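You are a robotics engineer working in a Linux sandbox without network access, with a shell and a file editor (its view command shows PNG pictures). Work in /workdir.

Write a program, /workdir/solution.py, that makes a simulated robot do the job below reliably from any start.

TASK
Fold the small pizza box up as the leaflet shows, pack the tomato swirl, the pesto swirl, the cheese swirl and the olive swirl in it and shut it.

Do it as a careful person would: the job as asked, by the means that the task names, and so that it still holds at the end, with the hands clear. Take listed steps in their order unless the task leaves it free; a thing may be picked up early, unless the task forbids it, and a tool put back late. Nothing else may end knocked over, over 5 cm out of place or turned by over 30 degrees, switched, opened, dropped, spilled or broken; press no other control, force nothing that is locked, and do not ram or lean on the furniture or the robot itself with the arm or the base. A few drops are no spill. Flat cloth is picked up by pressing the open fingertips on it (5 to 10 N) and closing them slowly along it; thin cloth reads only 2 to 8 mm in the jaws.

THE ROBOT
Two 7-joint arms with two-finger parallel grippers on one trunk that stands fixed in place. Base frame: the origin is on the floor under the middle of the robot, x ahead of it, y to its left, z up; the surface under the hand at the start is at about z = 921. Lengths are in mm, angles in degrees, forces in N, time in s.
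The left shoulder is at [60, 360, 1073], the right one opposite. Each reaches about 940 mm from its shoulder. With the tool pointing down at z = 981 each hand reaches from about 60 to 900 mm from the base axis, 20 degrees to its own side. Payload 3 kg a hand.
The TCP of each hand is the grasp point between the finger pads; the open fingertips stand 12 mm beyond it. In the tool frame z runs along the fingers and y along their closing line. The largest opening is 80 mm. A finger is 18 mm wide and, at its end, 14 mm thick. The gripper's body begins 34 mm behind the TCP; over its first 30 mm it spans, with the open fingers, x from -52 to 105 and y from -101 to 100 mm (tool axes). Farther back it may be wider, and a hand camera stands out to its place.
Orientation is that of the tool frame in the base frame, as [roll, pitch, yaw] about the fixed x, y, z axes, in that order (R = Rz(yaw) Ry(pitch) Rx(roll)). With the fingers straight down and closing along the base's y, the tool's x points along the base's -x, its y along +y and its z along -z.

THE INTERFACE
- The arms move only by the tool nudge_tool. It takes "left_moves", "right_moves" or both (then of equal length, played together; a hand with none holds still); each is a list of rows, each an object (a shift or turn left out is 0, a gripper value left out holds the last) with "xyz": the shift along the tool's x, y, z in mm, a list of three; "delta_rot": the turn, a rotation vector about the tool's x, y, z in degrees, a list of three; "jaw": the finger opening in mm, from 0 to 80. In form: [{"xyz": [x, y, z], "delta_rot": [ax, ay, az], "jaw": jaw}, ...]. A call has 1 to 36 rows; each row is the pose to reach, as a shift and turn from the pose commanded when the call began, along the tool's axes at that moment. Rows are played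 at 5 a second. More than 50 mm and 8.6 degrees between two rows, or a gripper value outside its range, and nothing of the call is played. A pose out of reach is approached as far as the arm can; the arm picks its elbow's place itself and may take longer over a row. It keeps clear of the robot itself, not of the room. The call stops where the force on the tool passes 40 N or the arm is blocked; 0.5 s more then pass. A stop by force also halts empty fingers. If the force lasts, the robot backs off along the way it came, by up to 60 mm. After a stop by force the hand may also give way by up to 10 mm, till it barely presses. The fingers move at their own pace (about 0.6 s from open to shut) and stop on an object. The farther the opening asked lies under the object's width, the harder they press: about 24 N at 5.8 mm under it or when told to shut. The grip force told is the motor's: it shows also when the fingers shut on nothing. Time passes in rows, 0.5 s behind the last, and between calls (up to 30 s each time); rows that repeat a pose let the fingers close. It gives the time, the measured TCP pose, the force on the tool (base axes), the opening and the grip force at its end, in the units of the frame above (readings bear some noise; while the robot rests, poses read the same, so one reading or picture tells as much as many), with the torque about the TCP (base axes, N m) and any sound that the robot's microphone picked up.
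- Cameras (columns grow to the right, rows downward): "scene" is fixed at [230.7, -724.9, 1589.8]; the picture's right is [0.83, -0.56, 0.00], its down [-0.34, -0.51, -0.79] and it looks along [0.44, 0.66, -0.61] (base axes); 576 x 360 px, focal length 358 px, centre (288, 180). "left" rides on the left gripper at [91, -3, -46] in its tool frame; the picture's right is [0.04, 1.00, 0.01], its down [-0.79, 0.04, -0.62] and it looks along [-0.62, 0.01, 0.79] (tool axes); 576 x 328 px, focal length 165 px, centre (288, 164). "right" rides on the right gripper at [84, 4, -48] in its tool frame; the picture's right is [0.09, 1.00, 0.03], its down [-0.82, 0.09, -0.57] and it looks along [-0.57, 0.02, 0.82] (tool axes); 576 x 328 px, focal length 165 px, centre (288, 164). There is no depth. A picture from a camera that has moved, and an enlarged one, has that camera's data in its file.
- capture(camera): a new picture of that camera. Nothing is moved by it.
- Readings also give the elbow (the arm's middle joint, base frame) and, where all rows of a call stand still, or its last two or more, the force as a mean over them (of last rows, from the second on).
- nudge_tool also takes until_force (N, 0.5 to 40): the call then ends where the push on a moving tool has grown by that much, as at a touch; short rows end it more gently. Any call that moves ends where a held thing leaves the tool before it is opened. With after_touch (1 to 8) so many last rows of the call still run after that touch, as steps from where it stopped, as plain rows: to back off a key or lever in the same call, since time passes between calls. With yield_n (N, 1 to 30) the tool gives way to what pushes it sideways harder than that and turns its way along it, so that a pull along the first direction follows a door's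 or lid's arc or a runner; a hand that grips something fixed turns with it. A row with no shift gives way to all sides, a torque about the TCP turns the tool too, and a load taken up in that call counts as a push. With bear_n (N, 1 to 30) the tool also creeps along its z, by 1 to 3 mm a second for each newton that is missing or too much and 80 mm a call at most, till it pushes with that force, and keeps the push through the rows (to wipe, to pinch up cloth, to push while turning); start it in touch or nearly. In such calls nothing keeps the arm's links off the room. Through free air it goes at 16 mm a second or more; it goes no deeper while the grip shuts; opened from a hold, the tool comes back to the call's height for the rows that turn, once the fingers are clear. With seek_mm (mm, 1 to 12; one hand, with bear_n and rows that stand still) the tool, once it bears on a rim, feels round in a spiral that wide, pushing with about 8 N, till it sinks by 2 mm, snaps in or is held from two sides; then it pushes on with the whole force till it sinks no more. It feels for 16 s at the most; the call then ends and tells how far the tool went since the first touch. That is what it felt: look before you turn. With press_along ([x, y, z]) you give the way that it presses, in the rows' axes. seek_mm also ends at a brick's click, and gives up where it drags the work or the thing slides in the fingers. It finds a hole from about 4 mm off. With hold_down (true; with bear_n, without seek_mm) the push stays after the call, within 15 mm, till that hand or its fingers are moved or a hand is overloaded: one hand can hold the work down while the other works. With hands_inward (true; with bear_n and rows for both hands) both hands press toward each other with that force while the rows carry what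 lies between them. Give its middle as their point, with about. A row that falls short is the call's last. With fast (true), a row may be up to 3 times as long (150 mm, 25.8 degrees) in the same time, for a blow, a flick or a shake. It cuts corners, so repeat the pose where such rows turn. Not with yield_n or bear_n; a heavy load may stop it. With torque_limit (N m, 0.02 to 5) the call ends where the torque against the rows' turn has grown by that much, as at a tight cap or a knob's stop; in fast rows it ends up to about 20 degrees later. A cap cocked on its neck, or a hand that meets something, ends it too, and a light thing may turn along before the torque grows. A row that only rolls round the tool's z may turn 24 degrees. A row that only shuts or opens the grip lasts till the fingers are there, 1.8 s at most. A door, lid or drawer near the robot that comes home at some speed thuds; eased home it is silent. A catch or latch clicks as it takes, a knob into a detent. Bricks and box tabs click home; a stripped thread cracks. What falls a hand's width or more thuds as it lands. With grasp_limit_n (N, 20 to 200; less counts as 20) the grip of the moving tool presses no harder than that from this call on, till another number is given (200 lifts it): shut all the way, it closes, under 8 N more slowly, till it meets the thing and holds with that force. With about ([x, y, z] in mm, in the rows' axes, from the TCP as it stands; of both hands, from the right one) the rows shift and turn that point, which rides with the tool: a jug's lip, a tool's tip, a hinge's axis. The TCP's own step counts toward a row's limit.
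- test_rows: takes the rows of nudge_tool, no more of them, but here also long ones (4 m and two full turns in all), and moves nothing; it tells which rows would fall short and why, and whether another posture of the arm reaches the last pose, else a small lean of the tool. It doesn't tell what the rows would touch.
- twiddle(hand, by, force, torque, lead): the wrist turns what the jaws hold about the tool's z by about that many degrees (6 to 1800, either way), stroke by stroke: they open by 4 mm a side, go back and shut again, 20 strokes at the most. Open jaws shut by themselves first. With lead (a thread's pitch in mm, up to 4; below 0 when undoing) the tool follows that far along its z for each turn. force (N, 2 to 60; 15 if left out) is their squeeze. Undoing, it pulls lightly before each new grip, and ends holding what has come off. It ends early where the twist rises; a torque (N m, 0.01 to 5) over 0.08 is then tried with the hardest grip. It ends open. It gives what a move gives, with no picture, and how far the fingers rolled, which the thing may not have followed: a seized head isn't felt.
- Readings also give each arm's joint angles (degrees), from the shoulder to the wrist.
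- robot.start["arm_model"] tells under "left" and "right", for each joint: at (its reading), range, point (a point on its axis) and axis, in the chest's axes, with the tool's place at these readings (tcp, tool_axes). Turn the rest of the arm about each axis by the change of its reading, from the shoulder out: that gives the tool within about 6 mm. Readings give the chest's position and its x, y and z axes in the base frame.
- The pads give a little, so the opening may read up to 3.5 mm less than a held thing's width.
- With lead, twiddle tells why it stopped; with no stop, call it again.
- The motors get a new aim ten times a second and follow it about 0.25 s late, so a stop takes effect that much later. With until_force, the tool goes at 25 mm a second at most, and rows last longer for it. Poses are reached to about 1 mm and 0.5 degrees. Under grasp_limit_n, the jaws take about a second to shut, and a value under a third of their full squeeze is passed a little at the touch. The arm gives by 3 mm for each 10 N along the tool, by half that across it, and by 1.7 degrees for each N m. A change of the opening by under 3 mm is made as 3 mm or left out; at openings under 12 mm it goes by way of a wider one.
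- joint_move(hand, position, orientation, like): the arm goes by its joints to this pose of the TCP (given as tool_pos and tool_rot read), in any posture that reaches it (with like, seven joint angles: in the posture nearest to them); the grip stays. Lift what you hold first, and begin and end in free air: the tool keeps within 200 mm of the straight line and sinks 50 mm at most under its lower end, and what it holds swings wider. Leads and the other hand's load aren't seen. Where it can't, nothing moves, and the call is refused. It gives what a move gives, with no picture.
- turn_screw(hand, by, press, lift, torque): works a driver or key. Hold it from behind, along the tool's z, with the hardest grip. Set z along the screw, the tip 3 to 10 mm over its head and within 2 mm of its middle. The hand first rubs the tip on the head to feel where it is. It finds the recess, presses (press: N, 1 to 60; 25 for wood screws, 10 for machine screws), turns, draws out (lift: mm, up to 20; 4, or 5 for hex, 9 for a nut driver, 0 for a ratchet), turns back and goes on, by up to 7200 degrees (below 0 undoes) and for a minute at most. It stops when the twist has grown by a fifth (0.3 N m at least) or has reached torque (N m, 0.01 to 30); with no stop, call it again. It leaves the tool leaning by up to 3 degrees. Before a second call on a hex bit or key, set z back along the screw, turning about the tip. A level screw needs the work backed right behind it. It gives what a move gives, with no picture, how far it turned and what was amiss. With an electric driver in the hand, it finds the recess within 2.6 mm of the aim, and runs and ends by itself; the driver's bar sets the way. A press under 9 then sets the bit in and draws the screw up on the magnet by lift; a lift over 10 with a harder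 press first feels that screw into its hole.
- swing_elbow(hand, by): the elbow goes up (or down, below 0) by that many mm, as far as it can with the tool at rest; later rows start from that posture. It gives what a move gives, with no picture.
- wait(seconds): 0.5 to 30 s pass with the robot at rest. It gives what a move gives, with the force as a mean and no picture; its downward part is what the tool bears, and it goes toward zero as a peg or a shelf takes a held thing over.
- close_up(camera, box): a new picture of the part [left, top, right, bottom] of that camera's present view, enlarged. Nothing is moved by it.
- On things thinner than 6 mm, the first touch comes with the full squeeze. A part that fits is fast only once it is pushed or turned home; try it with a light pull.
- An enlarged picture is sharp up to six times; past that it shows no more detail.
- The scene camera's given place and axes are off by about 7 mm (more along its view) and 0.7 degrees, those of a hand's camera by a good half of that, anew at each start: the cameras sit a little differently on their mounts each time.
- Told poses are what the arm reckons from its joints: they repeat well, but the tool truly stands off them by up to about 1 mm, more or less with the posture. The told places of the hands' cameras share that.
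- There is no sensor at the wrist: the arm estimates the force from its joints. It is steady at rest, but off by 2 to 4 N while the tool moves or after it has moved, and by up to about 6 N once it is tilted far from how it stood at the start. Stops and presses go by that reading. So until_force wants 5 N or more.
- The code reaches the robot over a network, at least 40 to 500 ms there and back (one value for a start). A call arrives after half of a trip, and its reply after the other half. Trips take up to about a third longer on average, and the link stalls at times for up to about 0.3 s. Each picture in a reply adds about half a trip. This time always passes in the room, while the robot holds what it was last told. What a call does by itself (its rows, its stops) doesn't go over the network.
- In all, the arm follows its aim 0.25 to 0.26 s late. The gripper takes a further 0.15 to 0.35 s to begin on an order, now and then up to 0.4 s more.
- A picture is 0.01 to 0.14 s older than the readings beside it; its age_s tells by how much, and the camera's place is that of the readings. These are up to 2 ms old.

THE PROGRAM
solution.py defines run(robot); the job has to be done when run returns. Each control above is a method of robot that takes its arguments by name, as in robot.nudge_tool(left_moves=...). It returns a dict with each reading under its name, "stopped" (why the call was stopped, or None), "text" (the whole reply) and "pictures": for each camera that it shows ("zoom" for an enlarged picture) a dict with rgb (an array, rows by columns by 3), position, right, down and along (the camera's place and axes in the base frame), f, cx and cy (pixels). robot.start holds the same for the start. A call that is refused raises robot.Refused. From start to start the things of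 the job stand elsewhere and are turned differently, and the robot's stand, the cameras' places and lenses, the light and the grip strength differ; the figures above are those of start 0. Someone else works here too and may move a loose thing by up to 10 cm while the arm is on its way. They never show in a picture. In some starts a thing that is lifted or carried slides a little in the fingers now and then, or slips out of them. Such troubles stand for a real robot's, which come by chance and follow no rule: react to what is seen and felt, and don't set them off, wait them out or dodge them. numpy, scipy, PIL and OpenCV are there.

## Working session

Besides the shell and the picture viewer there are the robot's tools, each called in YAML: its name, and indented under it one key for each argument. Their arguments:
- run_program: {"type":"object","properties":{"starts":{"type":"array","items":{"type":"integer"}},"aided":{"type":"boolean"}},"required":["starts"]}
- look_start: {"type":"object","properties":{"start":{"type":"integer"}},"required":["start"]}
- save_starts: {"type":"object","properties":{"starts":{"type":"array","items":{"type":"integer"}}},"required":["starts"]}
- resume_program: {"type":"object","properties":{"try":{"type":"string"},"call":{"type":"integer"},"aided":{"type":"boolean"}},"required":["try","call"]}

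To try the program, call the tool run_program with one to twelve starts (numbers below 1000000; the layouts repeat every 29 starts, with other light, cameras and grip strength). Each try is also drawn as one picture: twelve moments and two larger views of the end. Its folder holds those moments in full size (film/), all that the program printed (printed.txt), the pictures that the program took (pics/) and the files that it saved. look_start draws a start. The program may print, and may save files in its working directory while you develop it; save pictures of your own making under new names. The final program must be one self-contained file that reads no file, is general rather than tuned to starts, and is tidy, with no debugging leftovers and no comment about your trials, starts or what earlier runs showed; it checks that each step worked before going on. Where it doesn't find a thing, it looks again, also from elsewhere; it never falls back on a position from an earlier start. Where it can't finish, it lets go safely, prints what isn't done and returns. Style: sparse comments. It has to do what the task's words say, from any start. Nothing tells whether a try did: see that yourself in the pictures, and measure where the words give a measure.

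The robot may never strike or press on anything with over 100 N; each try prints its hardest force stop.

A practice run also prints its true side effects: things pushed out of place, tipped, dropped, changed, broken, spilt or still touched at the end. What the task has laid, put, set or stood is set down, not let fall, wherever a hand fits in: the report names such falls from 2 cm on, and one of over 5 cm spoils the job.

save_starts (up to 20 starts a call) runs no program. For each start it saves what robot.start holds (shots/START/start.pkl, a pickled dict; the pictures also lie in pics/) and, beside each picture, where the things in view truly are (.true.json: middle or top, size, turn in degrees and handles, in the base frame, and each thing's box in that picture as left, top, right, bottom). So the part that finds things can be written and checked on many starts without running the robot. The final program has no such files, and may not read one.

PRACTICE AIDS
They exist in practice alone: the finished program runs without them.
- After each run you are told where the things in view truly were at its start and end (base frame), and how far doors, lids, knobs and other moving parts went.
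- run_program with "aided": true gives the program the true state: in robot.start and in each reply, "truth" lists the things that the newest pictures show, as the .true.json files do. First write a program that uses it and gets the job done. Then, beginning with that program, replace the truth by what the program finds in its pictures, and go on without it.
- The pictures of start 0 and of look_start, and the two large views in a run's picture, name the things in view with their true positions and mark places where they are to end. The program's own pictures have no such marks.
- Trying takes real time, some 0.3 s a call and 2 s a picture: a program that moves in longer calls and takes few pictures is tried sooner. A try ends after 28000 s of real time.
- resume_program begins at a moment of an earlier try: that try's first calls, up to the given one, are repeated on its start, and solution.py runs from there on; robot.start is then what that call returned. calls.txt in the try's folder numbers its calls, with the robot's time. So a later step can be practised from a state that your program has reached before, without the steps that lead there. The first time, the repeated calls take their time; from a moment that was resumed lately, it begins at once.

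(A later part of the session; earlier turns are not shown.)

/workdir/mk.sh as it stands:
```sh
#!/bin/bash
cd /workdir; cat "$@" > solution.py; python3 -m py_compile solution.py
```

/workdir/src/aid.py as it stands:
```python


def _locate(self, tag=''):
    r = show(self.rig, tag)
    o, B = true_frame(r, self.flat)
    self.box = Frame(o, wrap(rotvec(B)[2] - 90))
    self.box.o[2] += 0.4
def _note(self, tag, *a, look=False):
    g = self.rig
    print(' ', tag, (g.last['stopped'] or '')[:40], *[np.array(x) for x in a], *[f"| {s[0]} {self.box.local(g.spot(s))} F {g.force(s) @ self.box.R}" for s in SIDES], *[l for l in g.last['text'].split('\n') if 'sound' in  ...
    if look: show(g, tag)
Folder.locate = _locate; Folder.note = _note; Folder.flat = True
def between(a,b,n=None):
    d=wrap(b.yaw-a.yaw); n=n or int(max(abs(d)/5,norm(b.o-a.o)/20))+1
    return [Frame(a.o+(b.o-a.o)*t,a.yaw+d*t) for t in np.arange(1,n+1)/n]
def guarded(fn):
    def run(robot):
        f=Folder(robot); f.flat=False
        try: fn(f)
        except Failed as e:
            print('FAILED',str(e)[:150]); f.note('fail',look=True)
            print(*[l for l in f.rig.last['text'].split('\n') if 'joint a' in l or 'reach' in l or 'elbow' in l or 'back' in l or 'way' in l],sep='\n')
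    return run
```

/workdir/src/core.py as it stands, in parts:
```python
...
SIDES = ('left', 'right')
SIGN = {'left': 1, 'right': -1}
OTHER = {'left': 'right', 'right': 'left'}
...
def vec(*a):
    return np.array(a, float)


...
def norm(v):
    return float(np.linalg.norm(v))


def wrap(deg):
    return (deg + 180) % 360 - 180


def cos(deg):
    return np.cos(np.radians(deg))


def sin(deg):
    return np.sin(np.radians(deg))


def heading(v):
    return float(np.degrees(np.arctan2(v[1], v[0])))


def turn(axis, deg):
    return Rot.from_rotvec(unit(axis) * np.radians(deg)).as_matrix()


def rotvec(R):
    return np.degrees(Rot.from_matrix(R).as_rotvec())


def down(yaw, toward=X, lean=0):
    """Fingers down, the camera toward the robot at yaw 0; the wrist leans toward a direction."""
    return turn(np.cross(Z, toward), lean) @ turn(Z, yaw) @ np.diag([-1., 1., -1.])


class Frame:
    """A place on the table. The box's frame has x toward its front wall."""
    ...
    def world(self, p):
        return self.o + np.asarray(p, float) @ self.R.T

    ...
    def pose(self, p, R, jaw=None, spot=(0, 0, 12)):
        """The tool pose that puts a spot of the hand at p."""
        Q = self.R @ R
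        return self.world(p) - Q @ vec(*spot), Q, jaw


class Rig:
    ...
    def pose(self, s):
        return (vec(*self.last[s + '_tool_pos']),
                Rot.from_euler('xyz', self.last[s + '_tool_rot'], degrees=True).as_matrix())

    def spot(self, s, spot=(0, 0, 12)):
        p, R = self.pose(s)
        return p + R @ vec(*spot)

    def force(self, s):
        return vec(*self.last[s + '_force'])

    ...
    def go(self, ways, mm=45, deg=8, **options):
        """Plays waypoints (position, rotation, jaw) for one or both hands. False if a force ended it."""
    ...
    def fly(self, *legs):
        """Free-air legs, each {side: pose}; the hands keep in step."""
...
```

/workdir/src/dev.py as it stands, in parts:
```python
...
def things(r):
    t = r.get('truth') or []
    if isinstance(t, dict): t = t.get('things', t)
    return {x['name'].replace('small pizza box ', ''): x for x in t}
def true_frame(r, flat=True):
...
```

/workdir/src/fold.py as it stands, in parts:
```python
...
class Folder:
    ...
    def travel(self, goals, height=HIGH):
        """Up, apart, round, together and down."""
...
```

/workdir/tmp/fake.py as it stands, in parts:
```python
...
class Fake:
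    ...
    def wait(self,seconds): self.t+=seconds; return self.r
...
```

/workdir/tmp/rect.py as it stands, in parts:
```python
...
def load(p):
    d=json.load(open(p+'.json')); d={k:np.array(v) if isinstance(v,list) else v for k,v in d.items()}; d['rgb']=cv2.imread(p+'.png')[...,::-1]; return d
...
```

```bash
cd /workdir && for n in 15 16 17 18 19 20 21; do echo "#### e$n"; cat src/e$n.py; done; echo; cat tmp/fake.py tmp/t2.py tmp/rect.py tmp/mont.py; ls runs | tail -12; ls shots/0 shots/0/pics
```

```text
#### e15

def run(robot):
    f=Folder(robot); g=f.rig
    f.locate()
    f.slide(between(f.box,Frame((480,-90,f.box.o[2]),-38)),{'left':vec(-116,112,9),'right':vec(116,-112,9)}); f.locate('slid')
    f.flat=False
    for s in SIDES:
        k=SIGN[s]
        f.pry(s,f.presser((0,-43*k),-Y*k,18),vec(0,86.5*k,0),Y*k,51,0)
        f.let_go(*SIDES); f.locate('pried')
    for s in SIDES:
        k=SIGN[s]
        f.fold_over(s,f.presser((0,-40*k),-Y*k,8),vec(0,86.5*k,0),Y*k,42,4,142); f.locate('side')
    for s in SIDES:
        for end in (1,-1):
            f.fold_ear(s,end,140); f.locate('ear')
#### e16

def run(robot):
    f=Folder(robot); g=f.rig; f.flat=False
    f.locate()
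    f.roll_front('right'); f.locate('front')
    robot.wait(seconds=5); f.locate('front')
#### e17

def run(robot):
    f=Folder(robot); g=f.rig; f.flat=False
    f.locate(); b=f.box; s='right'; yaw=90; outer=np.sign((X @ down(yaw))[1])
    def at(u,z,lean,jaw): return b.pose((u,-14,z),down(yaw,X,lean),jaw)
    def say(t): f.note(t,g.last[s+'_opening'],look=True); print([l for l in g.last['text'].split('\n') if not l.startswith(('left', 'right', 'chest','time'))])
    def look():
        f.travel({s:b.pose((70,-40,70),down(0),60),'left':b.pose((0,260,150),down(0),60)})
        c=robot.capture(camera=s)['pictures'][s]; u=pix(c,b.world((83,-47,3)))
        robot.close_up(camera=s,box=[int(u[0]-60),int(u[1]-34),int(u[0]+60),int(u[1]+34)])
    look()
    f.travel({s:at(88,14,0,50)})
    f.work(s,[at(88,14,0,0)]*4); say('a')
    f.work(s,[at(88,14,-6,0)]*2); say('b')
    f.work(s,[at(88,14,-6,13)]*2); say('c')
    f.work(s,[at(88,14,0,50)]*4); say('open')
    f.work(s,[at(88,32,0,50)]*2+[at(88,32,0,0)]*4)
    f.work(s,[at(88,30,-7,0),at(88,28,-14,0)]); say('d')
    robot.wait(seconds=3)
    f.work(s,[at(88,28,-14,50)]*4); say('open')
    look()
#### e18

def run(robot):
    f=Folder(robot); g=f.rig; f.flat=False
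    f.locate()
    f.carry('left',between(f.box,Frame((620,-140,f.box.o[2]),-33))); f.locate('carried')
    for s in SIDES:
        k=SIGN[s]
        f.pry(s,f.presser((-215,-42*k),-Y*k,18),vec(-252,82.2*k,0),Y*k,42.3,-15*k)
        f.let_go(*SIDES); f.locate('pried')
    f.pry('left',f.presser((-185,18),X,18),vec(-315.8,-19,0),-X,41.7,-105)
    f.let_go(*SIDES); f.locate('pried')
    f.fold_over('left',f.presser((-190,0),X,8),vec(-315.8,0,0),-X,34,4,92); f.locate('flap')
    for s in SIDES:
        k=SIGN[s]
        f.fold_over(s,f.presser((-195,-42*k),-Y*k,8),vec(-262,82.2*k,0),Y*k,34,4,165); f.locate('wing')
#### e19

@guarded
def run(f):
    f.locate()
    f.lift_lid('left')
    f.shut_lid('left')
    f.robot.wait(seconds=5); f.locate('end')
#### e20

@guarded
def run(f):
    f.locate()
    f.fold_over('left',f.presser((-190,0),X,8),vec(-315.8,0,0),-X,34,30,126); f.locate('flap')
    f.lift_lid('left')
    f.lower_lid('left')
    f.tuck_flap('left'); f.locate('end')
    f.robot.wait(seconds=10); f.locate('end')
#### e21

def run(robot):
    f=Folder(robot); g=f.rig
    T=things(robot.start); z=T['small pizza box']['foot_top_z'][0]
    for x,lean in ((420,25),(520,-15)):
        g.fly({'left':(vec(x,230,1250),down(-10,X,lean),80),'right':(vec(x,-230,1250),down(0,X,lean),80)})
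        for s in SIDES: T.update(things(robot.capture(camera=s)))

import pickle,sys
for f in ['core','fold','clash']: exec(open(f'/workdir/src/{f}.py').read())
class Fake:
    fake=1
    def __init__(self):
        self.start=pickle.load(open('/workdir/shots/26/start.pkl','rb')); self.r=dict(self.start); self.t=0
        self.P={s:(vec(*self.r[s+'_tool_pos']),Rot.from_euler('xyz',self.r[s+'_tool_rot'],degrees=True).as_matrix()) for s in SIDES}
    def wait(self,seconds): self.t+=seconds; return self.r
    def nudge_tool(self,**k):
        for s in SIDES:
            if s+'_moves' in k:
                m=k[s+'_moves']; p,R=self.P[s]; n=len(m)
                self.P[s]=(p+R@m[-1]['xyz'],R@Rot.from_rotvec(m[-1]['delta_rot'],degrees=True).as_matrix())
                self.r[s+'_tool_pos']=self.P[s][0]; self.r[s+'_tool_rot']=Rot.from_matrix(self.P[s][1]).as_euler('xyz',degrees=True)
        self.t+=n*.2+.8; self.r['text']=''
        return self.r
Folder.note=lambda *a,**k:None
def trial(name,f,fn):
    WORST.clear(); t=f.robot.t
    try: fn()
    except Failed as e: pass
    print('%-14s'%name,'hand %.0f arm %.0f reach %.0f j7 %.0f low %.0f t %.0f'%(WORST['hand'],WORST['arm'],-WORST['reach'],-WORST['j7'],WORST['low']-f.box.o[2],f.robot.t-t))
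exec(open('/workdir/tmp/fake.py').read())
L=(vec(580.4, -106.1, 1089.4),Rot.from_euler('xyz',[152.5, 0.1, 57.1],degrees=True).as_matrix())
R=(vec(633.2, -243.8, 960.4),Rot.from_euler('xyz',[-179.0, 25.0, -32.8],degrees=True).as_matrix())
print(hand_gap(L,R),arm_gap(L,R))
for psi in (-45,-33,-20):
  f=Folder(Fake()); f.box=Frame((485,-90,918),psi); print(psi)
  for s in SIDES:
    k=SIGN[s]
    trial('pry',f,lambda:f.pry(s,f.presser((0,-43*k),-Y*k,18),vec(0,86.5*k,0),Y*k,51,0))
    trial('over',f,lambda:f.fold_over(s,f.presser((0,-40*k),-Y*k,8),vec(0,86.5*k,0),Y*k,42,4,142))
  for s in SIDES:
    for end in (1,-1): trial('ear',f,lambda:f.fold_ear(s,end,140))
  trial('front',f,lambda:f.roll_front('right'))
  f.box=Frame((625,-137,918),psi)
  for s in SIDES:
    k=SIGN[s]
    trial('wpry',f,lambda:f.pry(s,f.presser((-215,-42*k),-Y*k,18),vec(-252,82.2*k,0),Y*k,42.3,-15*k))
    trial('wover',f,lambda:f.fold_over(s,f.presser((-195,-42*k),-Y*k,8),vec(-262,82.2*k,0),Y*k,34,4,165))
  trial('fpry',f,lambda:f.pry('left',f.presser((-185,18),X,18),vec(-315.8,-19,0),-X,41.7,-105))
  trial('fover',f,lambda:f.fold_over('left',f.presser((-190,0),X,8),vec(-315.8,0,0),-X,34,4,92))
import json,numpy as np,cv2
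def load(p):
    d=json.load(open(p+'.json')); d={k:np.array(v) if isinstance(v,list) else v for k,v in d.items()}; d['rgb']=cv2.imread(p+'.png')[...,::-1]; return d
def proj(c,P):
    q=P-c['position']; z=q@c['along']
    return np.stack([c['cx']+c['f']*(q@c['right'])/z,c['cy']+c['f']*(q@c['down'])/z],-1)
if __name__=='__main__':
    a=np.radians(73); ex=np.array([np.cos(a),np.sin(a),0]); ey=np.array([-np.sin(a),np.cos(a),0])
    k=3
    X,Y=np.meshgrid(np.arange(-170,170,1/k),np.arange(-220,400,1/k),indexing='ij')
    P=np.array([677,-73,929.])+X[...,None]*ex+Y[...,None]*ey
    out=np.zeros(X.shape+(3,),np.uint8)
    for n in [8,9,10,11]:
        c=load(f'runs/003_start7/pics/{n:03d}_zoom'); uv=proj(c,P).astype(np.float32)-0.5
        im=cv2.remap(c['rgb'],uv[...,0],uv[...,1],cv2.INTER_CUBIC); ok=(uv[...,0]>2)&(uv[...,0]<573)&(uv[...,1]>2)&(uv[...,1]<357)
        out[ok]=im[ok]
    out=out[...,::-1].copy()
    for x in range(-150,151,50): cv2.line(out,(0,(x+170)*k),(15,(x+170)*k),(255,0,0),1); cv2.putText(out,str(x),(16,(x+170)*k),0,.5,(255,0,0))
    for y in range(-200,400,50): cv2.line(out,((y+220)*k,0),((y+220)*k,15),(255,0,0),1); cv2.putText(out,str(y),((y+220)*k,28),0,.5,(255,0,0))
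    cv2.imwrite('tmp/a.png',out)
import sys,cv2,numpy as np
def mont(files,out,cols=3,scale=1.0):
    ims=[cv2.imread(f) for f in files]
    h=max(i.shape[0] for i in ims); w=max(i.shape[1] for i in ims)
    o=[]
    for f,i in zip(files,ims):
        c=np.zeros((h,w,3),np.uint8); c[:i.shape[0],:i.shape[1]]=i
        cv2.putText(c,f.split('/')[-1][:-4],(4,16),0,0.5,(0,0,255),1)
        o.append(c)
    while len(o)%cols: o.append(np.zeros_like(o[0]))
    m=np.vstack([np.hstack(o[i:i+cols]) for i in range(0,len(o),cols)])
    if scale!=1: m=cv2.resize(m,None,fx=scale,fy=scale,interpolation=cv2.INTER_AREA if scale<1 else cv2.INTER_CUBIC)
    cv2.imwrite(out,m)
if __name__=='__main__':
    mont(sys.argv[4:],sys.argv[1],int(sys.argv[2]),float(sys.argv[3]))
042_start26
043_start26
044_start26
045_start26
046_start26
047_start26
048_start13
048_start16
048_start19
048_start20
048_start22
048_start9
shots/0:
pics
start.pkl

shots/0/pics:
000_left.json
000_left.png
000_left.true.json
000_right.json
000_right.png
000_right.true.json
000_scene.json
000_scene.png
000_scene.true.json
```

```bash
cd /workdir && cat shots/19/pics/*scene*.true.json | head -c 5000; echo; cat runs/048_start19/calls.txt; ls runs/048_start19 runs/048_start19/pics
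```

```text
{"time_s": 0.0, "things": [{"name": "small pizza box", "centre": [497.0, -328.0, 931.0], "size": [173.0, 183.0, 3.0], "yaw": -103.0, "tilt": 0, "foot_top_z": [929.0, 932.0], "box": [235, 242, 321, 317]}, {"name": "tomato swirl", "centre": [633.0, 142.0, 955.0], "size": [52.0, 52.0, 26.0], "yaw": -111.0, "tilt": 0, "foot_top_z": [942.0, 968.0]}, {"name": "small pizza box inside", "top": [499.0, -328.0, 932.0], "size": [146.0, 146.0], "yaw": -103.0}, {"name": "pesto swirl", "centre": [693.0, 96.0, 955.0], "size": [52.0, 52.0, 26.0], "yaw": 33.0, "tilt": 0, "foot_top_z": [942.0, 968.0]}, {"name": "cheese swirl", "centre": [623.0, 41.0, 955.0], "size": [52.0, 52.0, 26.0], "yaw": 42.0, "tilt": 0, "foot_top_z": [942.0, 968.0]}, {"name": "olive swirl", "centre": [537.0, 95.0, 955.0], "size": [52.0, 52.0, 26.0], "yaw": -94.0, "tilt": 0, "foot_top_z": [942.0, 968.0]}, {"name": "small pizza box left side", "centre": [522.0, -218.0, 931.0], "moves": "turns", "axis": [0.98, -0.22, 0.0], "pivot": [516.0, -243.0, 931.0], "now": 0.0, "shut_open": [90.0, 0.0], "box": [232, 229, 299, 259]}, {"name": "small pizza box front wall", "centre": [383.0, -302.0, 931.0], "moves": "turns", "axis": [0.22, 0.98, 0.0], "pivot": [408.0, -308.0, 931.0], "now": -0.0, "shut_open": [90.0, 0.0], "box": [216, 260, 252, 323]}, {"name": "small pizza box wall top", "centre": [354.0, -296.0, 931.0], "moves": "turns", "axis": [0.22, 0.98, 0.0], "pivot": [358.0, -297.0, 931.0], "now": -0.0, "shut_open": [90.0, 0.0], "box": [215, 265, 231, 322]}, {"name": "small serving board", "centre": [632.0, 88.0, 936.0], "size": [183.0, 210.0, 13.0], "yaw": 128.0, "tilt": 0, "foot_top_z": [929.0, 942.0], "box": [213, 142, 289, 186]}, {"name": "small pizza box left front ear", "centre": [407.0, -193.0, 931.0], "handles":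 [[383.0, -198.0, 931.0]], "moves": "turns", "axis": [0.22, 0.98, 0.0], "pivot": [436.0, -198.0, 931.0], "now": -0.0, "shut_open": [90.0, 0.0], "box": [212, 245, 236, 264]}, {"name": "small pizza box right side", "centre": [472.0, -437.0, 931.0], "moves": "turns", "axis": [-0.98, 0.22, 0.0], "pivot": [478.0, -412.0, 931.0], "now": 0.0, "shut_open": [90.0, 0.0], "box": [253, 296, 327, 335]}, {"name": "small pizza box back wall", "centre": [611.0, -353.0, 931.0], "moves": "turns", "axis": [-0.22, -0.98, 0.0], "pivot": [586.0, -348.0, 931.0], "now": -0.0, "shut_open": [90.0, 0.0], "box": [300, 238, 340, 296]}, {"name": "small pizza box inner wall", "centre": [327.0, -290.0, 931.0], "handles": [[310.0, -286.0, 931.0]], "moves": "turns", "axis": [0.22, 0.98, 0.0], "pivot": [351.0, -295.0, 931.0], "now": -0.0, "shut_open": [90.0, 0.0], "box": [197, 266, 228, 327]}, {"name": "small pizza box right front ear", "centre": [358.0, -411.0, 931.0], "handles": [[337.0, -402.0, 931.0]], "moves": "turns", "axis": [0.22, 0.98, 0.0], "pivot": [386.0, -418.0, 931.0], "now": -0.0, "shut_open": [90.0, 0.0], "box": [230, 317, 258, 339]}, {"name": "small pizza box left back ear", "centre": [635.0, -244.0, 931.0], "handles": [[655.0, -259.0, 931.0]], "moves": "turns", "axis": [-0.22, -0.98, 0.0], "pivot": [608.0, -237.0, 931.0], "now": 0.0, "shut_open": [90.0, 0.0], "box": [293, 226, 318, 242]}]}
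1 2.1 s nudge_tool
2 2.2 s capture
3 2.4 s capture
4 5.1 s nudge_tool
5 5.2 s capture
6 5.3 s capture
runs/048_start19:
calls.txt
film
film.png
pics
printed.txt
solution.py

runs/048_start19/pics:
000_left.json
000_left.png
000_right.json
000_right.png
000_scene.json
000_scene.png
002_left.json
002_left.png
003_right.json
003_right.png
006_left.json
006_left.png
007_right.json
007_right.png
```

```bash
cd /workdir && cat > solution.py <<'E'
def run(robot):
    robot.wait(seconds=5)
    robot.capture(camera='scene')
E
```

```text
(no output)
```

run_program:
  starts: [19]
  aided: true

```text
start 19: the program ran to its end; ended at 6 s after 2 calls; force stops 0; side effects: bm yoke tipped; bm yoke on the floor; picture: runs/049_start19/film.png
truly, at the start (base frame, mm): small pizza box middle [497.0, -328.0, 931.0], turned -103.0 degrees; tomato swirl middle [633.0, 142.0, 955.0], turned -111.0 degrees; small pizza box inside top [499.0, -328.0, 932.0], turned -103.0 degrees; pesto swirl middle [693.0, 96.0, 955.0], turned 33.0 degrees; cheese swirl middle [623.0, 41.0, 955.0], turned 42.0 degrees; olive swirl middle [537.0, 95.0, 955.0], turned -94.0 degrees; small pizza box left side middle [522.0, -218.0, 931.0], turned to 0.0 degrees (shut 90.0, open 0.0); small pizza box front wall middle [383.0, -302.0, 931.0], turned to -0.0 degrees (shut 90.0, open 0.0); small pizza box wall top middle [354.0, -296.0, 931.0], turned to -0.0 degrees (shut 90.0, open 0.0); small serving board middle [632.0, 88.0, 936.0], turned 128.0 degrees; small pizza box left front ear middle [407.0, -193.0, 931.0], turned to -0.0 degrees (shut 90.0, open 0.0); small pizza box right side middle [472.0, -437.0, 931.0], turned to 0.0 degrees (shut 90.0, open 0.0); small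 pizza box back wall middle [611.0, -353.0, 931.0], turned to -0.0 degrees (shut 90.0, open 0.0); small pizza box inner wall middle [327.0, -290.0, 931.0], turned to -0.0 degrees (shut 90.0, open 0.0); small pizza box right front ear middle [358.0, -411.0, 931.0], turned to -0.0 degrees (shut 90.0, open 0.0); small pizza box left back ear middle [635.0, -244.0, 931.0], turned to 0.0 degrees (shut 90.0, open 0.0)
truly, at the end (base frame, mm): small pizza box middle [497.0, -328.0, 931.0], turned -103.0 degrees; tomato swirl middle [633.0, 142.0, 955.0], turned -111.0 degrees; small pizza box inside top [499.0, -328.0, 932.0], turned -103.0 degrees; pesto swirl middle [693.0, 96.0, 955.0], turned 33.0 degrees; cheese swirl middle [623.0, 41.0, 955.0], turned 42.0 degrees; olive swirl middle [537.0, 95.0, 955.0], turned -94.0 degrees; small pizza box left side middle [522.0, -218.0, 931.0], turned to 0.0 degrees (shut 90.0, open 0.0); small pizza box front wall middle [383.0, -302.0, 931.0], turned to -0.0 degrees (shut 90.0, open 0.0); small pizza box wall top middle [354.0, -296.0, 931.0], turned to -0.0 degrees (shut 90.0, open 0.0); small serving board middle [632.0, 88.0, 936.0], turned 128.0 degrees; small pizza box left front ear middle [407.0, -193.0, 931.0], turned to -0.0 degrees (shut 90.0, open 0.0); small pizza box right side middle [472.0, -437.0, 931.0], turned to 0.0 degrees (shut 90.0, open 0.0); small pizza box back wall middle [611.0, -353.0, 931.0], turned to -0.0 degrees (shut 90.0, open 0.0); small pizza box inner wall middle [327.0, -290.0, 931.0], turned to -0.0 degrees (shut 90.0, open 0.0); small pizza box right front ear middle [358.0, -411.0, 931.0], turned to -0.0 degrees (shut 90.0, open 0.0); small pizza box left back ear middle [635.0,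 -244.0, 931.0], turned to 0.0 degrees (shut 90.0, open 0.0)
truly, parts that move: small pizza box left side turns from 90 (shut) to 0 (open) degrees: 0 at the start, 0 to 0 on the way, 0 at the end; small pizza box front wall turns from 90 (shut) to 0 (open) degrees: -0 at the start, -0 to -0 on the way, -0 at the end; small pizza box wall top turns from 90 (shut) to 0 (open) degrees: -0 at the start, -0 to -0 on the way, -0 at the end; small pizza box left front ear turns from 90 (shut) to 0 (open) degrees: -0 at the start, -0 to -0 on the way, -0 at the end; small pizza box right side turns from 90 (shut) to 0 (open) degrees: 0 at the start, 0 to 0 on the way, 0 at the end; small pizza box back wall turns from 90 (shut) to 0 (open) degrees: -0 at the start, -0 to -0 on the way, -0 at the end; small pizza box inner wall turns from 90 (shut) to 0 (open) degrees: -0 at the start, -0 to -0 on the way, -0 at the end; small pizza box right front ear turns from 90 (shut) to 0 (open) degrees: -0 at the start, -0 to -0 on the way, -0 at the end
```

View /workdir/runs/048_start19/film.png

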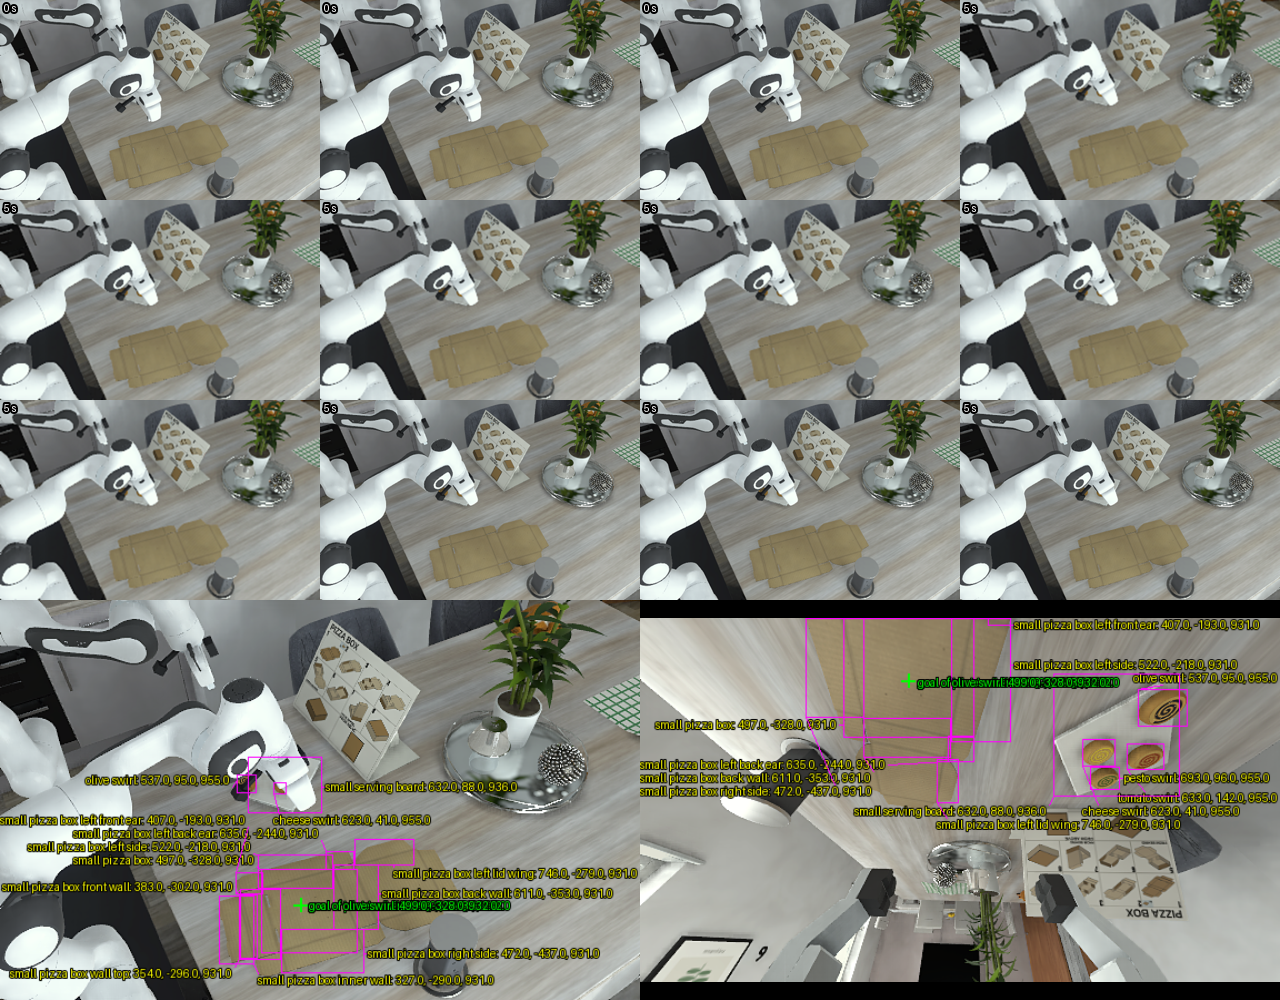

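```bash
cd /workdir && cat > src/e22.py <<'E'

import pickle
@guarded
def run(f):
    f.locate(); g=f.rig; b=f.box; D=[]
    for u,v,z,lean in ((0,150,200,12),(-60,140,130,0)):
        f.travel({s:b.pose((u,v*SIGN[s],z),down(-90*SIGN[s],-Y*SIGN[s],lean),80) for s in SIDES})
        for s in SIDES:
            r=f.robot.capture(camera=s); D.append((s,r['pictures'][s],g.pose(s),things(r)))
    pickle.dump(D,open('views.pkl','wb'))
E
./mk.sh src/core.py src/fold.py src/dev.py src/aid.py src/clash.py src/e22.py
```

```text
(no output)
```

resume_program:
  try: "028_start26"
  call: 95
  aided: true

```text
start 26: the program ran to its end; ended at 229 s after 7 calls; force stops 0; side effects: none; picture: runs/050_start26/film.png
truly, at the start (base frame, mm): small pizza box middle [706.0, -223.0, 919.0], turned 60.0 degrees; tomato swirl middle [759.0, 195.0, 940.0], turned -152.0 degrees; small pizza box inside top [704.0, -223.0, 920.0], turned 60.0 degrees; pesto swirl middle [742.0, 267.0, 940.0], turned -112.0 degrees; cheese swirl middle [852.0, 218.0, 940.0], turned -30.0 degrees; olive swirl middle [851.0, 287.0, 940.0], turned -65.0 degrees; small pizza box left lid wing middle [453.0, -197.0, 919.0], turned to 0.0 degrees (shut 90.0, open 0.0); small pizza box left back ear middle [549.0, -263.0, 919.0], turned to 0.0 degrees (shut 90.0, open 0.0); small pizza box lid middle [506.0, -110.0, 919.0], turned to 0.0 degrees (shut 90.0, open 0.0); small pizza box back wall middle [604.0, -165.0, 919.0], turned to -0.0 degrees (shut 90.0, open 0.0); small pizza box lid flap middle [413.0, -57.0, 919.0], turned to 0.0 degrees (shut 90.0, open 0.0); small pizza box right lid wing middle [554.0, -20.0, 919.0], turned to 0.0 degrees (shut 90.0, open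 0.0); small pizza box left side middle [650.0, -321.0, 919.0], turned to 0.0 degrees (shut 90.0, open 0.0); small serving board middle [785.0, 254.0, 923.0], turned -82.0 degrees; small pizza box right back ear middle [660.0, -68.0, 919.0], turned to 0.0 degrees (shut 90.0, open 0.0); small pizza box right side middle [761.0, -126.0, 919.0], turned to 0.0 degrees (shut 90.0, open 0.0)
truly, at the end (base frame, mm): small pizza box middle [491.0, -90.0, 919.0], turned 56.0 degrees; tomato swirl middle [759.0, 195.0, 940.0], turned -152.0 degrees; small pizza box inside top [490.0, -89.0, 921.0], turned 56.0 degrees; pesto swirl middle [742.0, 267.0, 940.0], turned -112.0 degrees; cheese swirl middle [852.0, 218.0, 940.0], turned -30.0 degrees; olive swirl middle [851.0, 287.0, 940.0], turned -65.0 degrees; small pizza box right back ear middle [449.0, 15.0, 950.0], turned to 79.4 degrees (shut 90.0, open 0.0); small pizza box left back ear middle [378.0, -91.0, 949.0], turned to 79.5 degrees (shut 90.0, open 0.0); small pizza box left side middle [441.0, -166.0, 944.0], turned to 79.3 degrees (shut 90.0, open 0.0); small pizza box right side middle [542.0, -14.0, 944.0], turned to 77.5 degrees (shut 90.0, open 0.0); small pizza box right front ear middle [605.0, -89.0, 950.0], turned to 79.7 degrees (shut 90.0, open 0.0); small pizza box left front ear middle [535.0, -194.0, 949.0], turned to 79.1 degrees (shut 90.0, open 0.0); small pizza box back wall middle [394.0, -25.0, 919.0], turned to 0.1 degrees (shut 90.0, open 0.0); small pizza box left lid wing middle [241.0, -46.0, 919.0], turned to 0.0 degrees (shut 90.0, open 0.0); small pizza box right lid wing middle [354.0, 124.0, 919.0], turned to 0.1 degrees (shut 90.0, open 0.0); small pizza box lid middle [300.0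, 37.0, 919.0], turned to -0.1 degrees (shut 90.0, open 0.0)
truly, parts that move: small pizza box left lid wing turns from 90 (shut) to 0 (open) degrees: 0 at the start, 0 to 0 on the way, 0 at the end; small pizza box left back ear turns from 90 (shut) to 0 (open) degrees: 0 at the start, -2.5 to 139.6 on the way, 79.5 at the end; small pizza box lid turns from 90 (shut) to 0 (open) degrees: 0 at the start, -2.3 to 0 on the way, -0.1 at the end; small pizza box back wall turns from 90 (shut) to 0 (open) degrees: -0 at the start, -0.9 to 0.9 on the way, 0.1 at the end; small pizza box lid flap turns from 90 (shut) to 0 (open) degrees: 0 at the start, 0 to 0 on the way, 0 at the end; small pizza box right lid wing turns from 90 (shut) to 0 (open) degrees: 0 at the start, 0 to 0.1 on the way, 0.1 at the end; small pizza box left side turns from 90 (shut) to 0 (open) degrees: 0 at the start, 0 to 135.7 on the way, 79.3 at the end; small pizza box right back ear turns from 90 (shut) to 0 (open) degrees: 0 at the start, -6.6 to 139.7 on the way, 79.4 at the end
##  221.2 [491.0, -90.0, 919.0] 56.0  lber 80 lfer 79 lse 79 rber 79 rfer 80 rse 78
```

```bash
cd /workdir && ls runs/050_start26 runs/050_start26/pics | tail -20; python3 tmp/mont.py tmp/a.png 2 1.3 $(ls runs/050_start26/pics/*left.png runs/050_start26/pics/*right.png | sort | tail -4)
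```

```text
film
film.png
pics
printed.txt
solution.py
views.pkl

runs/050_start26/pics:
123_scene.json
123_scene.png
124_scene.json
124_scene.png
126_left.json
126_left.png
127_right.json
127_right.png
129_left.json
129_left.png
130_right.json
130_right.png
```

View /workdir/tmp/a.png

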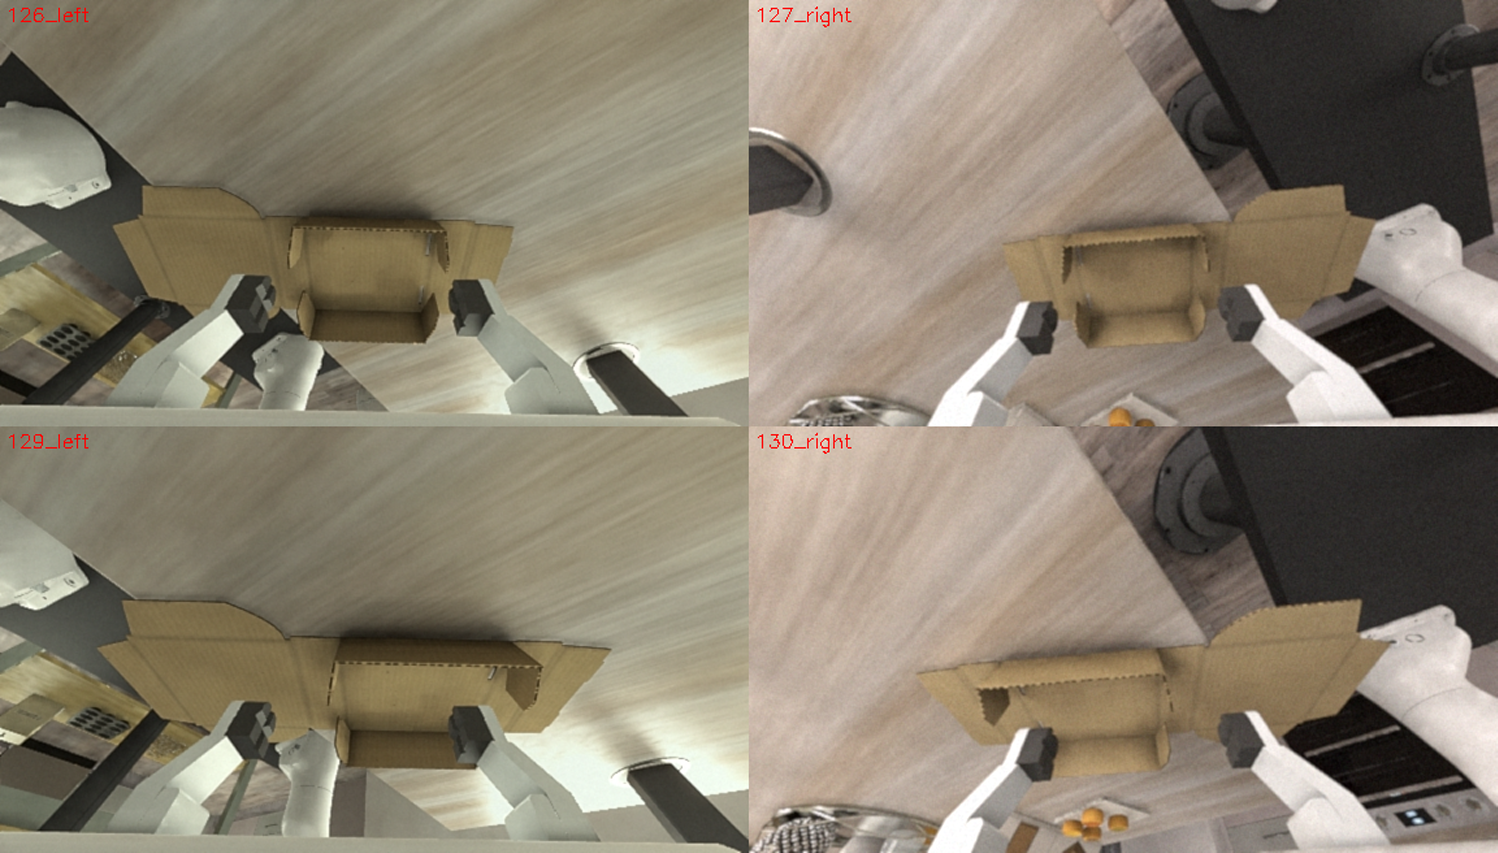

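```bash
cd /workdir && cat > tmp/lay.py <<'E'
import json,glob,numpy as np
def truth(n):
    T={}
    for f in glob.glob(f'/workdir/shots/{n}/pics/*.true.json'):
        T.update({t['name']:t for t in json.load(open(f))['things']})
    return T
if __name__=='__main__':
  for n in range(29):
    T=truth(n); b=T['small pizza box']; y=b['yaw']-90; m=np.array(b['centre'][:2])-78*np.array([np.cos(np.radians(y)),np.sin(np.radians(y))])
    s=[t for k,t in T.items() if 'swirl' in k]
    print(n,m.round(),'psi %d'%((y+180)%360-180),T.get('small serving board',{}).get('centre',[0,0])[:2],s[0]['size'][1:] if s else '', 'far %d'%max([np.hypot(t['centre'][0]-60,t['centre'][1]-360) for t in s] or [0]),end=' |\n' if n%2 else ' | ')
E
python3 tmp/lay.py
```

```text
0 [ 632. -171.] psi 58 [731.0, 327.0] [51.0, 23.0] far 705 | 1 [ 610. -234.] psi -134 [693.0, 294.0] [50.0, 25.0] far 678 |
2 [ 473. -125.] psi -30 [704.0, 200.0] [49.0, 25.0] far 754 | 3 [674. -92.] psi 110 [0, 0] [50.0, 24.0] far 744 |
4 [ 560. -218.] psi -49 [0, 0] [49.0, 24.0] far 776 | 5 [630.  -1.] psi 34 [715.0, 374.0] [53.0, 24.0] far 712 |
6 [ 589. -279.] psi -126 [581.0, 247.0] [56.0, 26.0] far 584 | 7 [602. -50.] psi -17 [654.0, 341.0] [55.0, 23.0] far 621 |
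8 [595. -99.] psi 74 [707.0, 317.0] [56.0, 24.0] far 722 | 9 [ 679. -290.] psi -61 [693.0, 153.0] [51.0, 22.0] far 744 |
10 [532. -96.] psi 26 [611.0, 283.0] [53.0, 25.0] far 616 | 11 [ 639. -242.] psi 31 [0, 0] [52.0, 23.0] far 809 |
12 [586. -94.] psi 136 [580.0, 320.0] [55.0, 24.0] far 556 | 13 [ 651. -176.] psi 162 [602.0, 280.0] [53.0, 23.0] far 629 |
14 [ 623. -102.] psi 69 [629.0, 397.0] [50.0, 23.0] far 634 | 15 [ 588. -121.] psi -35 [643.0, 271.0] [53.0, 23.0] far 621 |
16 [ 661. -300.] psi -178 [719.0, 141.0] [54.0, 24.0] far 754 | 17 [ 636. -170.] psi -36 [635.0, 197.0] [51.0, 25.0] far 644 |
18 [ 400. -259.] psi -7 [670.0, 275.0] [55.0, 23.0] far 659 | 19 [ 573. -346.] psi 167 [632.0, 88.0] [52.0, 26.0] far 685 |
20 [ 503. -257.] psi 10 [624.0, 43.0] [53.0, 25.0] far 696 | 21 [ 708. -224.] psi -49 [706.0, 264.0] [50.0, 22.0] far 699 |
22 [ 596. -207.] psi 47 [623.0, 147.0] [48.0, 23.0] far 648 | 23 [ 582. -175.] psi -41 [0, 0] [53.0, 25.0] far 747 |
24 [739. -18.] psi 92 [598.0, 394.0] [53.0, 25.0] far 582 | 25 [ 704. -173.] psi -63 [720.0, 280.0] [51.0, 22.0] far 727 |
26 [ 638. -184.] psi -30 [785.0, 254.0] [53.0, 23.0] far 804 | 27 [ 552. -272.] psi 32 [665.0, 307.0] [55.0, 25.0] far 670 |
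28 [ 467. -123.] psi 16 [0, 0] [54.0, 25.0] far 677 | 
```

```bash
cd /workdir && cat > src/e23.py <<'E'

import pickle
@guarded
def run(f):
    g=f.rig; robot=f.robot; D=[]; T=things(robot.start)
    def snap(s,tag):
        r=robot.capture(camera=s); D.append((tag,s,r['pictures'][s],g.pose(s) if s in SIDES else None,things(r))); T.update(things(r))
    for x,lean in ((420,25),(520,-5)):
        g.fly({'left':(vec(x,230,1250),down(-10,X,lean),80),'right':(vec(x,-230,1250),down(0,X,lean),80)})
        for s in SIDES: snap(s,'survey')
    snap('scene','survey')
    o,B=true_frame({'truth':[dict(t,name=k) for k,t in T.items()]}); b=f.box=Frame(o,wrap(rotvec(B)[2]-90))
    m=b.world((-60,0,0))
    for s in SIDES:
        t=OTHER[s]; mid=heading(m-g.shoulder[s])-45*SIGN[s]
        g.fly({t:(vec(450,m[1]+400*SIGN[t],1200),down(0),80)})
        for d,z,lean in ((135,140,0),(45,230,10),(-45,140,-5),(-135,230,0)):
            yaw=mid+d*SIGN[s]
            g.fly({s:(m+Z*z,down(yaw,turn(Z,yaw)@X,lean),80)}); snap(s,'calib')
        g.fly({s:(m+Z*40,down(0),0)})
        g.go({s:[(m+Z*5,down(0))]},mm=2.5,until_force=7); print('touch',g.spot(s)[2],o[2],g.force(s),g.last['stopped'])
        g.fly({s:(m+Z*250,down(0),80)})
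    g.fly({'right':(vec(450,-400,1200),down(0),80)})
    S=[k for k in T if 'swirl' in k]; C=np.array([T[k]['centre'] for k in S]); c=C.mean(0); s='left'
    for dx,dy,z,yaw in ((-40,70,130,-25),(-40,-70,130,25),(-20,0,70,0)):
        g.fly({s:(c+(dx,dy,z),down(yaw),80)}); snap(s,'swirl')
    pickle.dump(D,open('views.pkl','wb'))
    mode={49:1,53:3,54:6,56:20}[int(T[S[0]]['size'][0])]
    if int(T[S[0]]['size'][2])==23: mode=2 if c[0]<700 else 99
    for i in np.argsort(C[:,0])[[0,3]]:
        k=S[i]; d=T[k]['size'][0]; z0=T[k]['foot_top_z'][0]
        def room(y):
            e=down(y)[:2,1]*(d/2+14); return min(norm(C[i,:2]+e*q-C[j,:2]) for q in (1,-1) for j in range(4) if j!=i)
        yaw=max(range(-45,46,5),key=lambda y:min(room(y),48)-abs(y)*.01); R=down(yaw); p=vec(*C[i,:2],z0+9+12)
        g.fly({s:(p+Z*60,R,d+14)},{s:(p,R,d+14)})
        def say(t): print(k[:3],t,d,'open',g.last['left_opening'],'grip',g.last['left_gripper_force'],g.force(s),g.last['stopped'])
        if mode<10: g.go({s:[(p,R,d-mode)]*6})
        else: g.go({s:[(p,R,0)]*8},grasp_limit_n=20 if mode==20 else 200)
        say('grip %d'%mode)
        g.go({s:[(p+Z*100,R),(p+(-100,-150,100),R)]}); say('up'); snap(s,'held'); print(T[k]['centre'],T[k]['size'],g.pose(s)[0])
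        g.go({s:[(p+Z*100,R),(p+Z*10,R),(p+Z*.5,R)]}); say('down'); g.go({s:[(p,R,d+12)]*4+[(p+Z*70,R)]})
E
./mk.sh src/core.py src/fold.py src/dev.py src/aid.py src/clash.py src/e23.py
```

```text
(no output)
```

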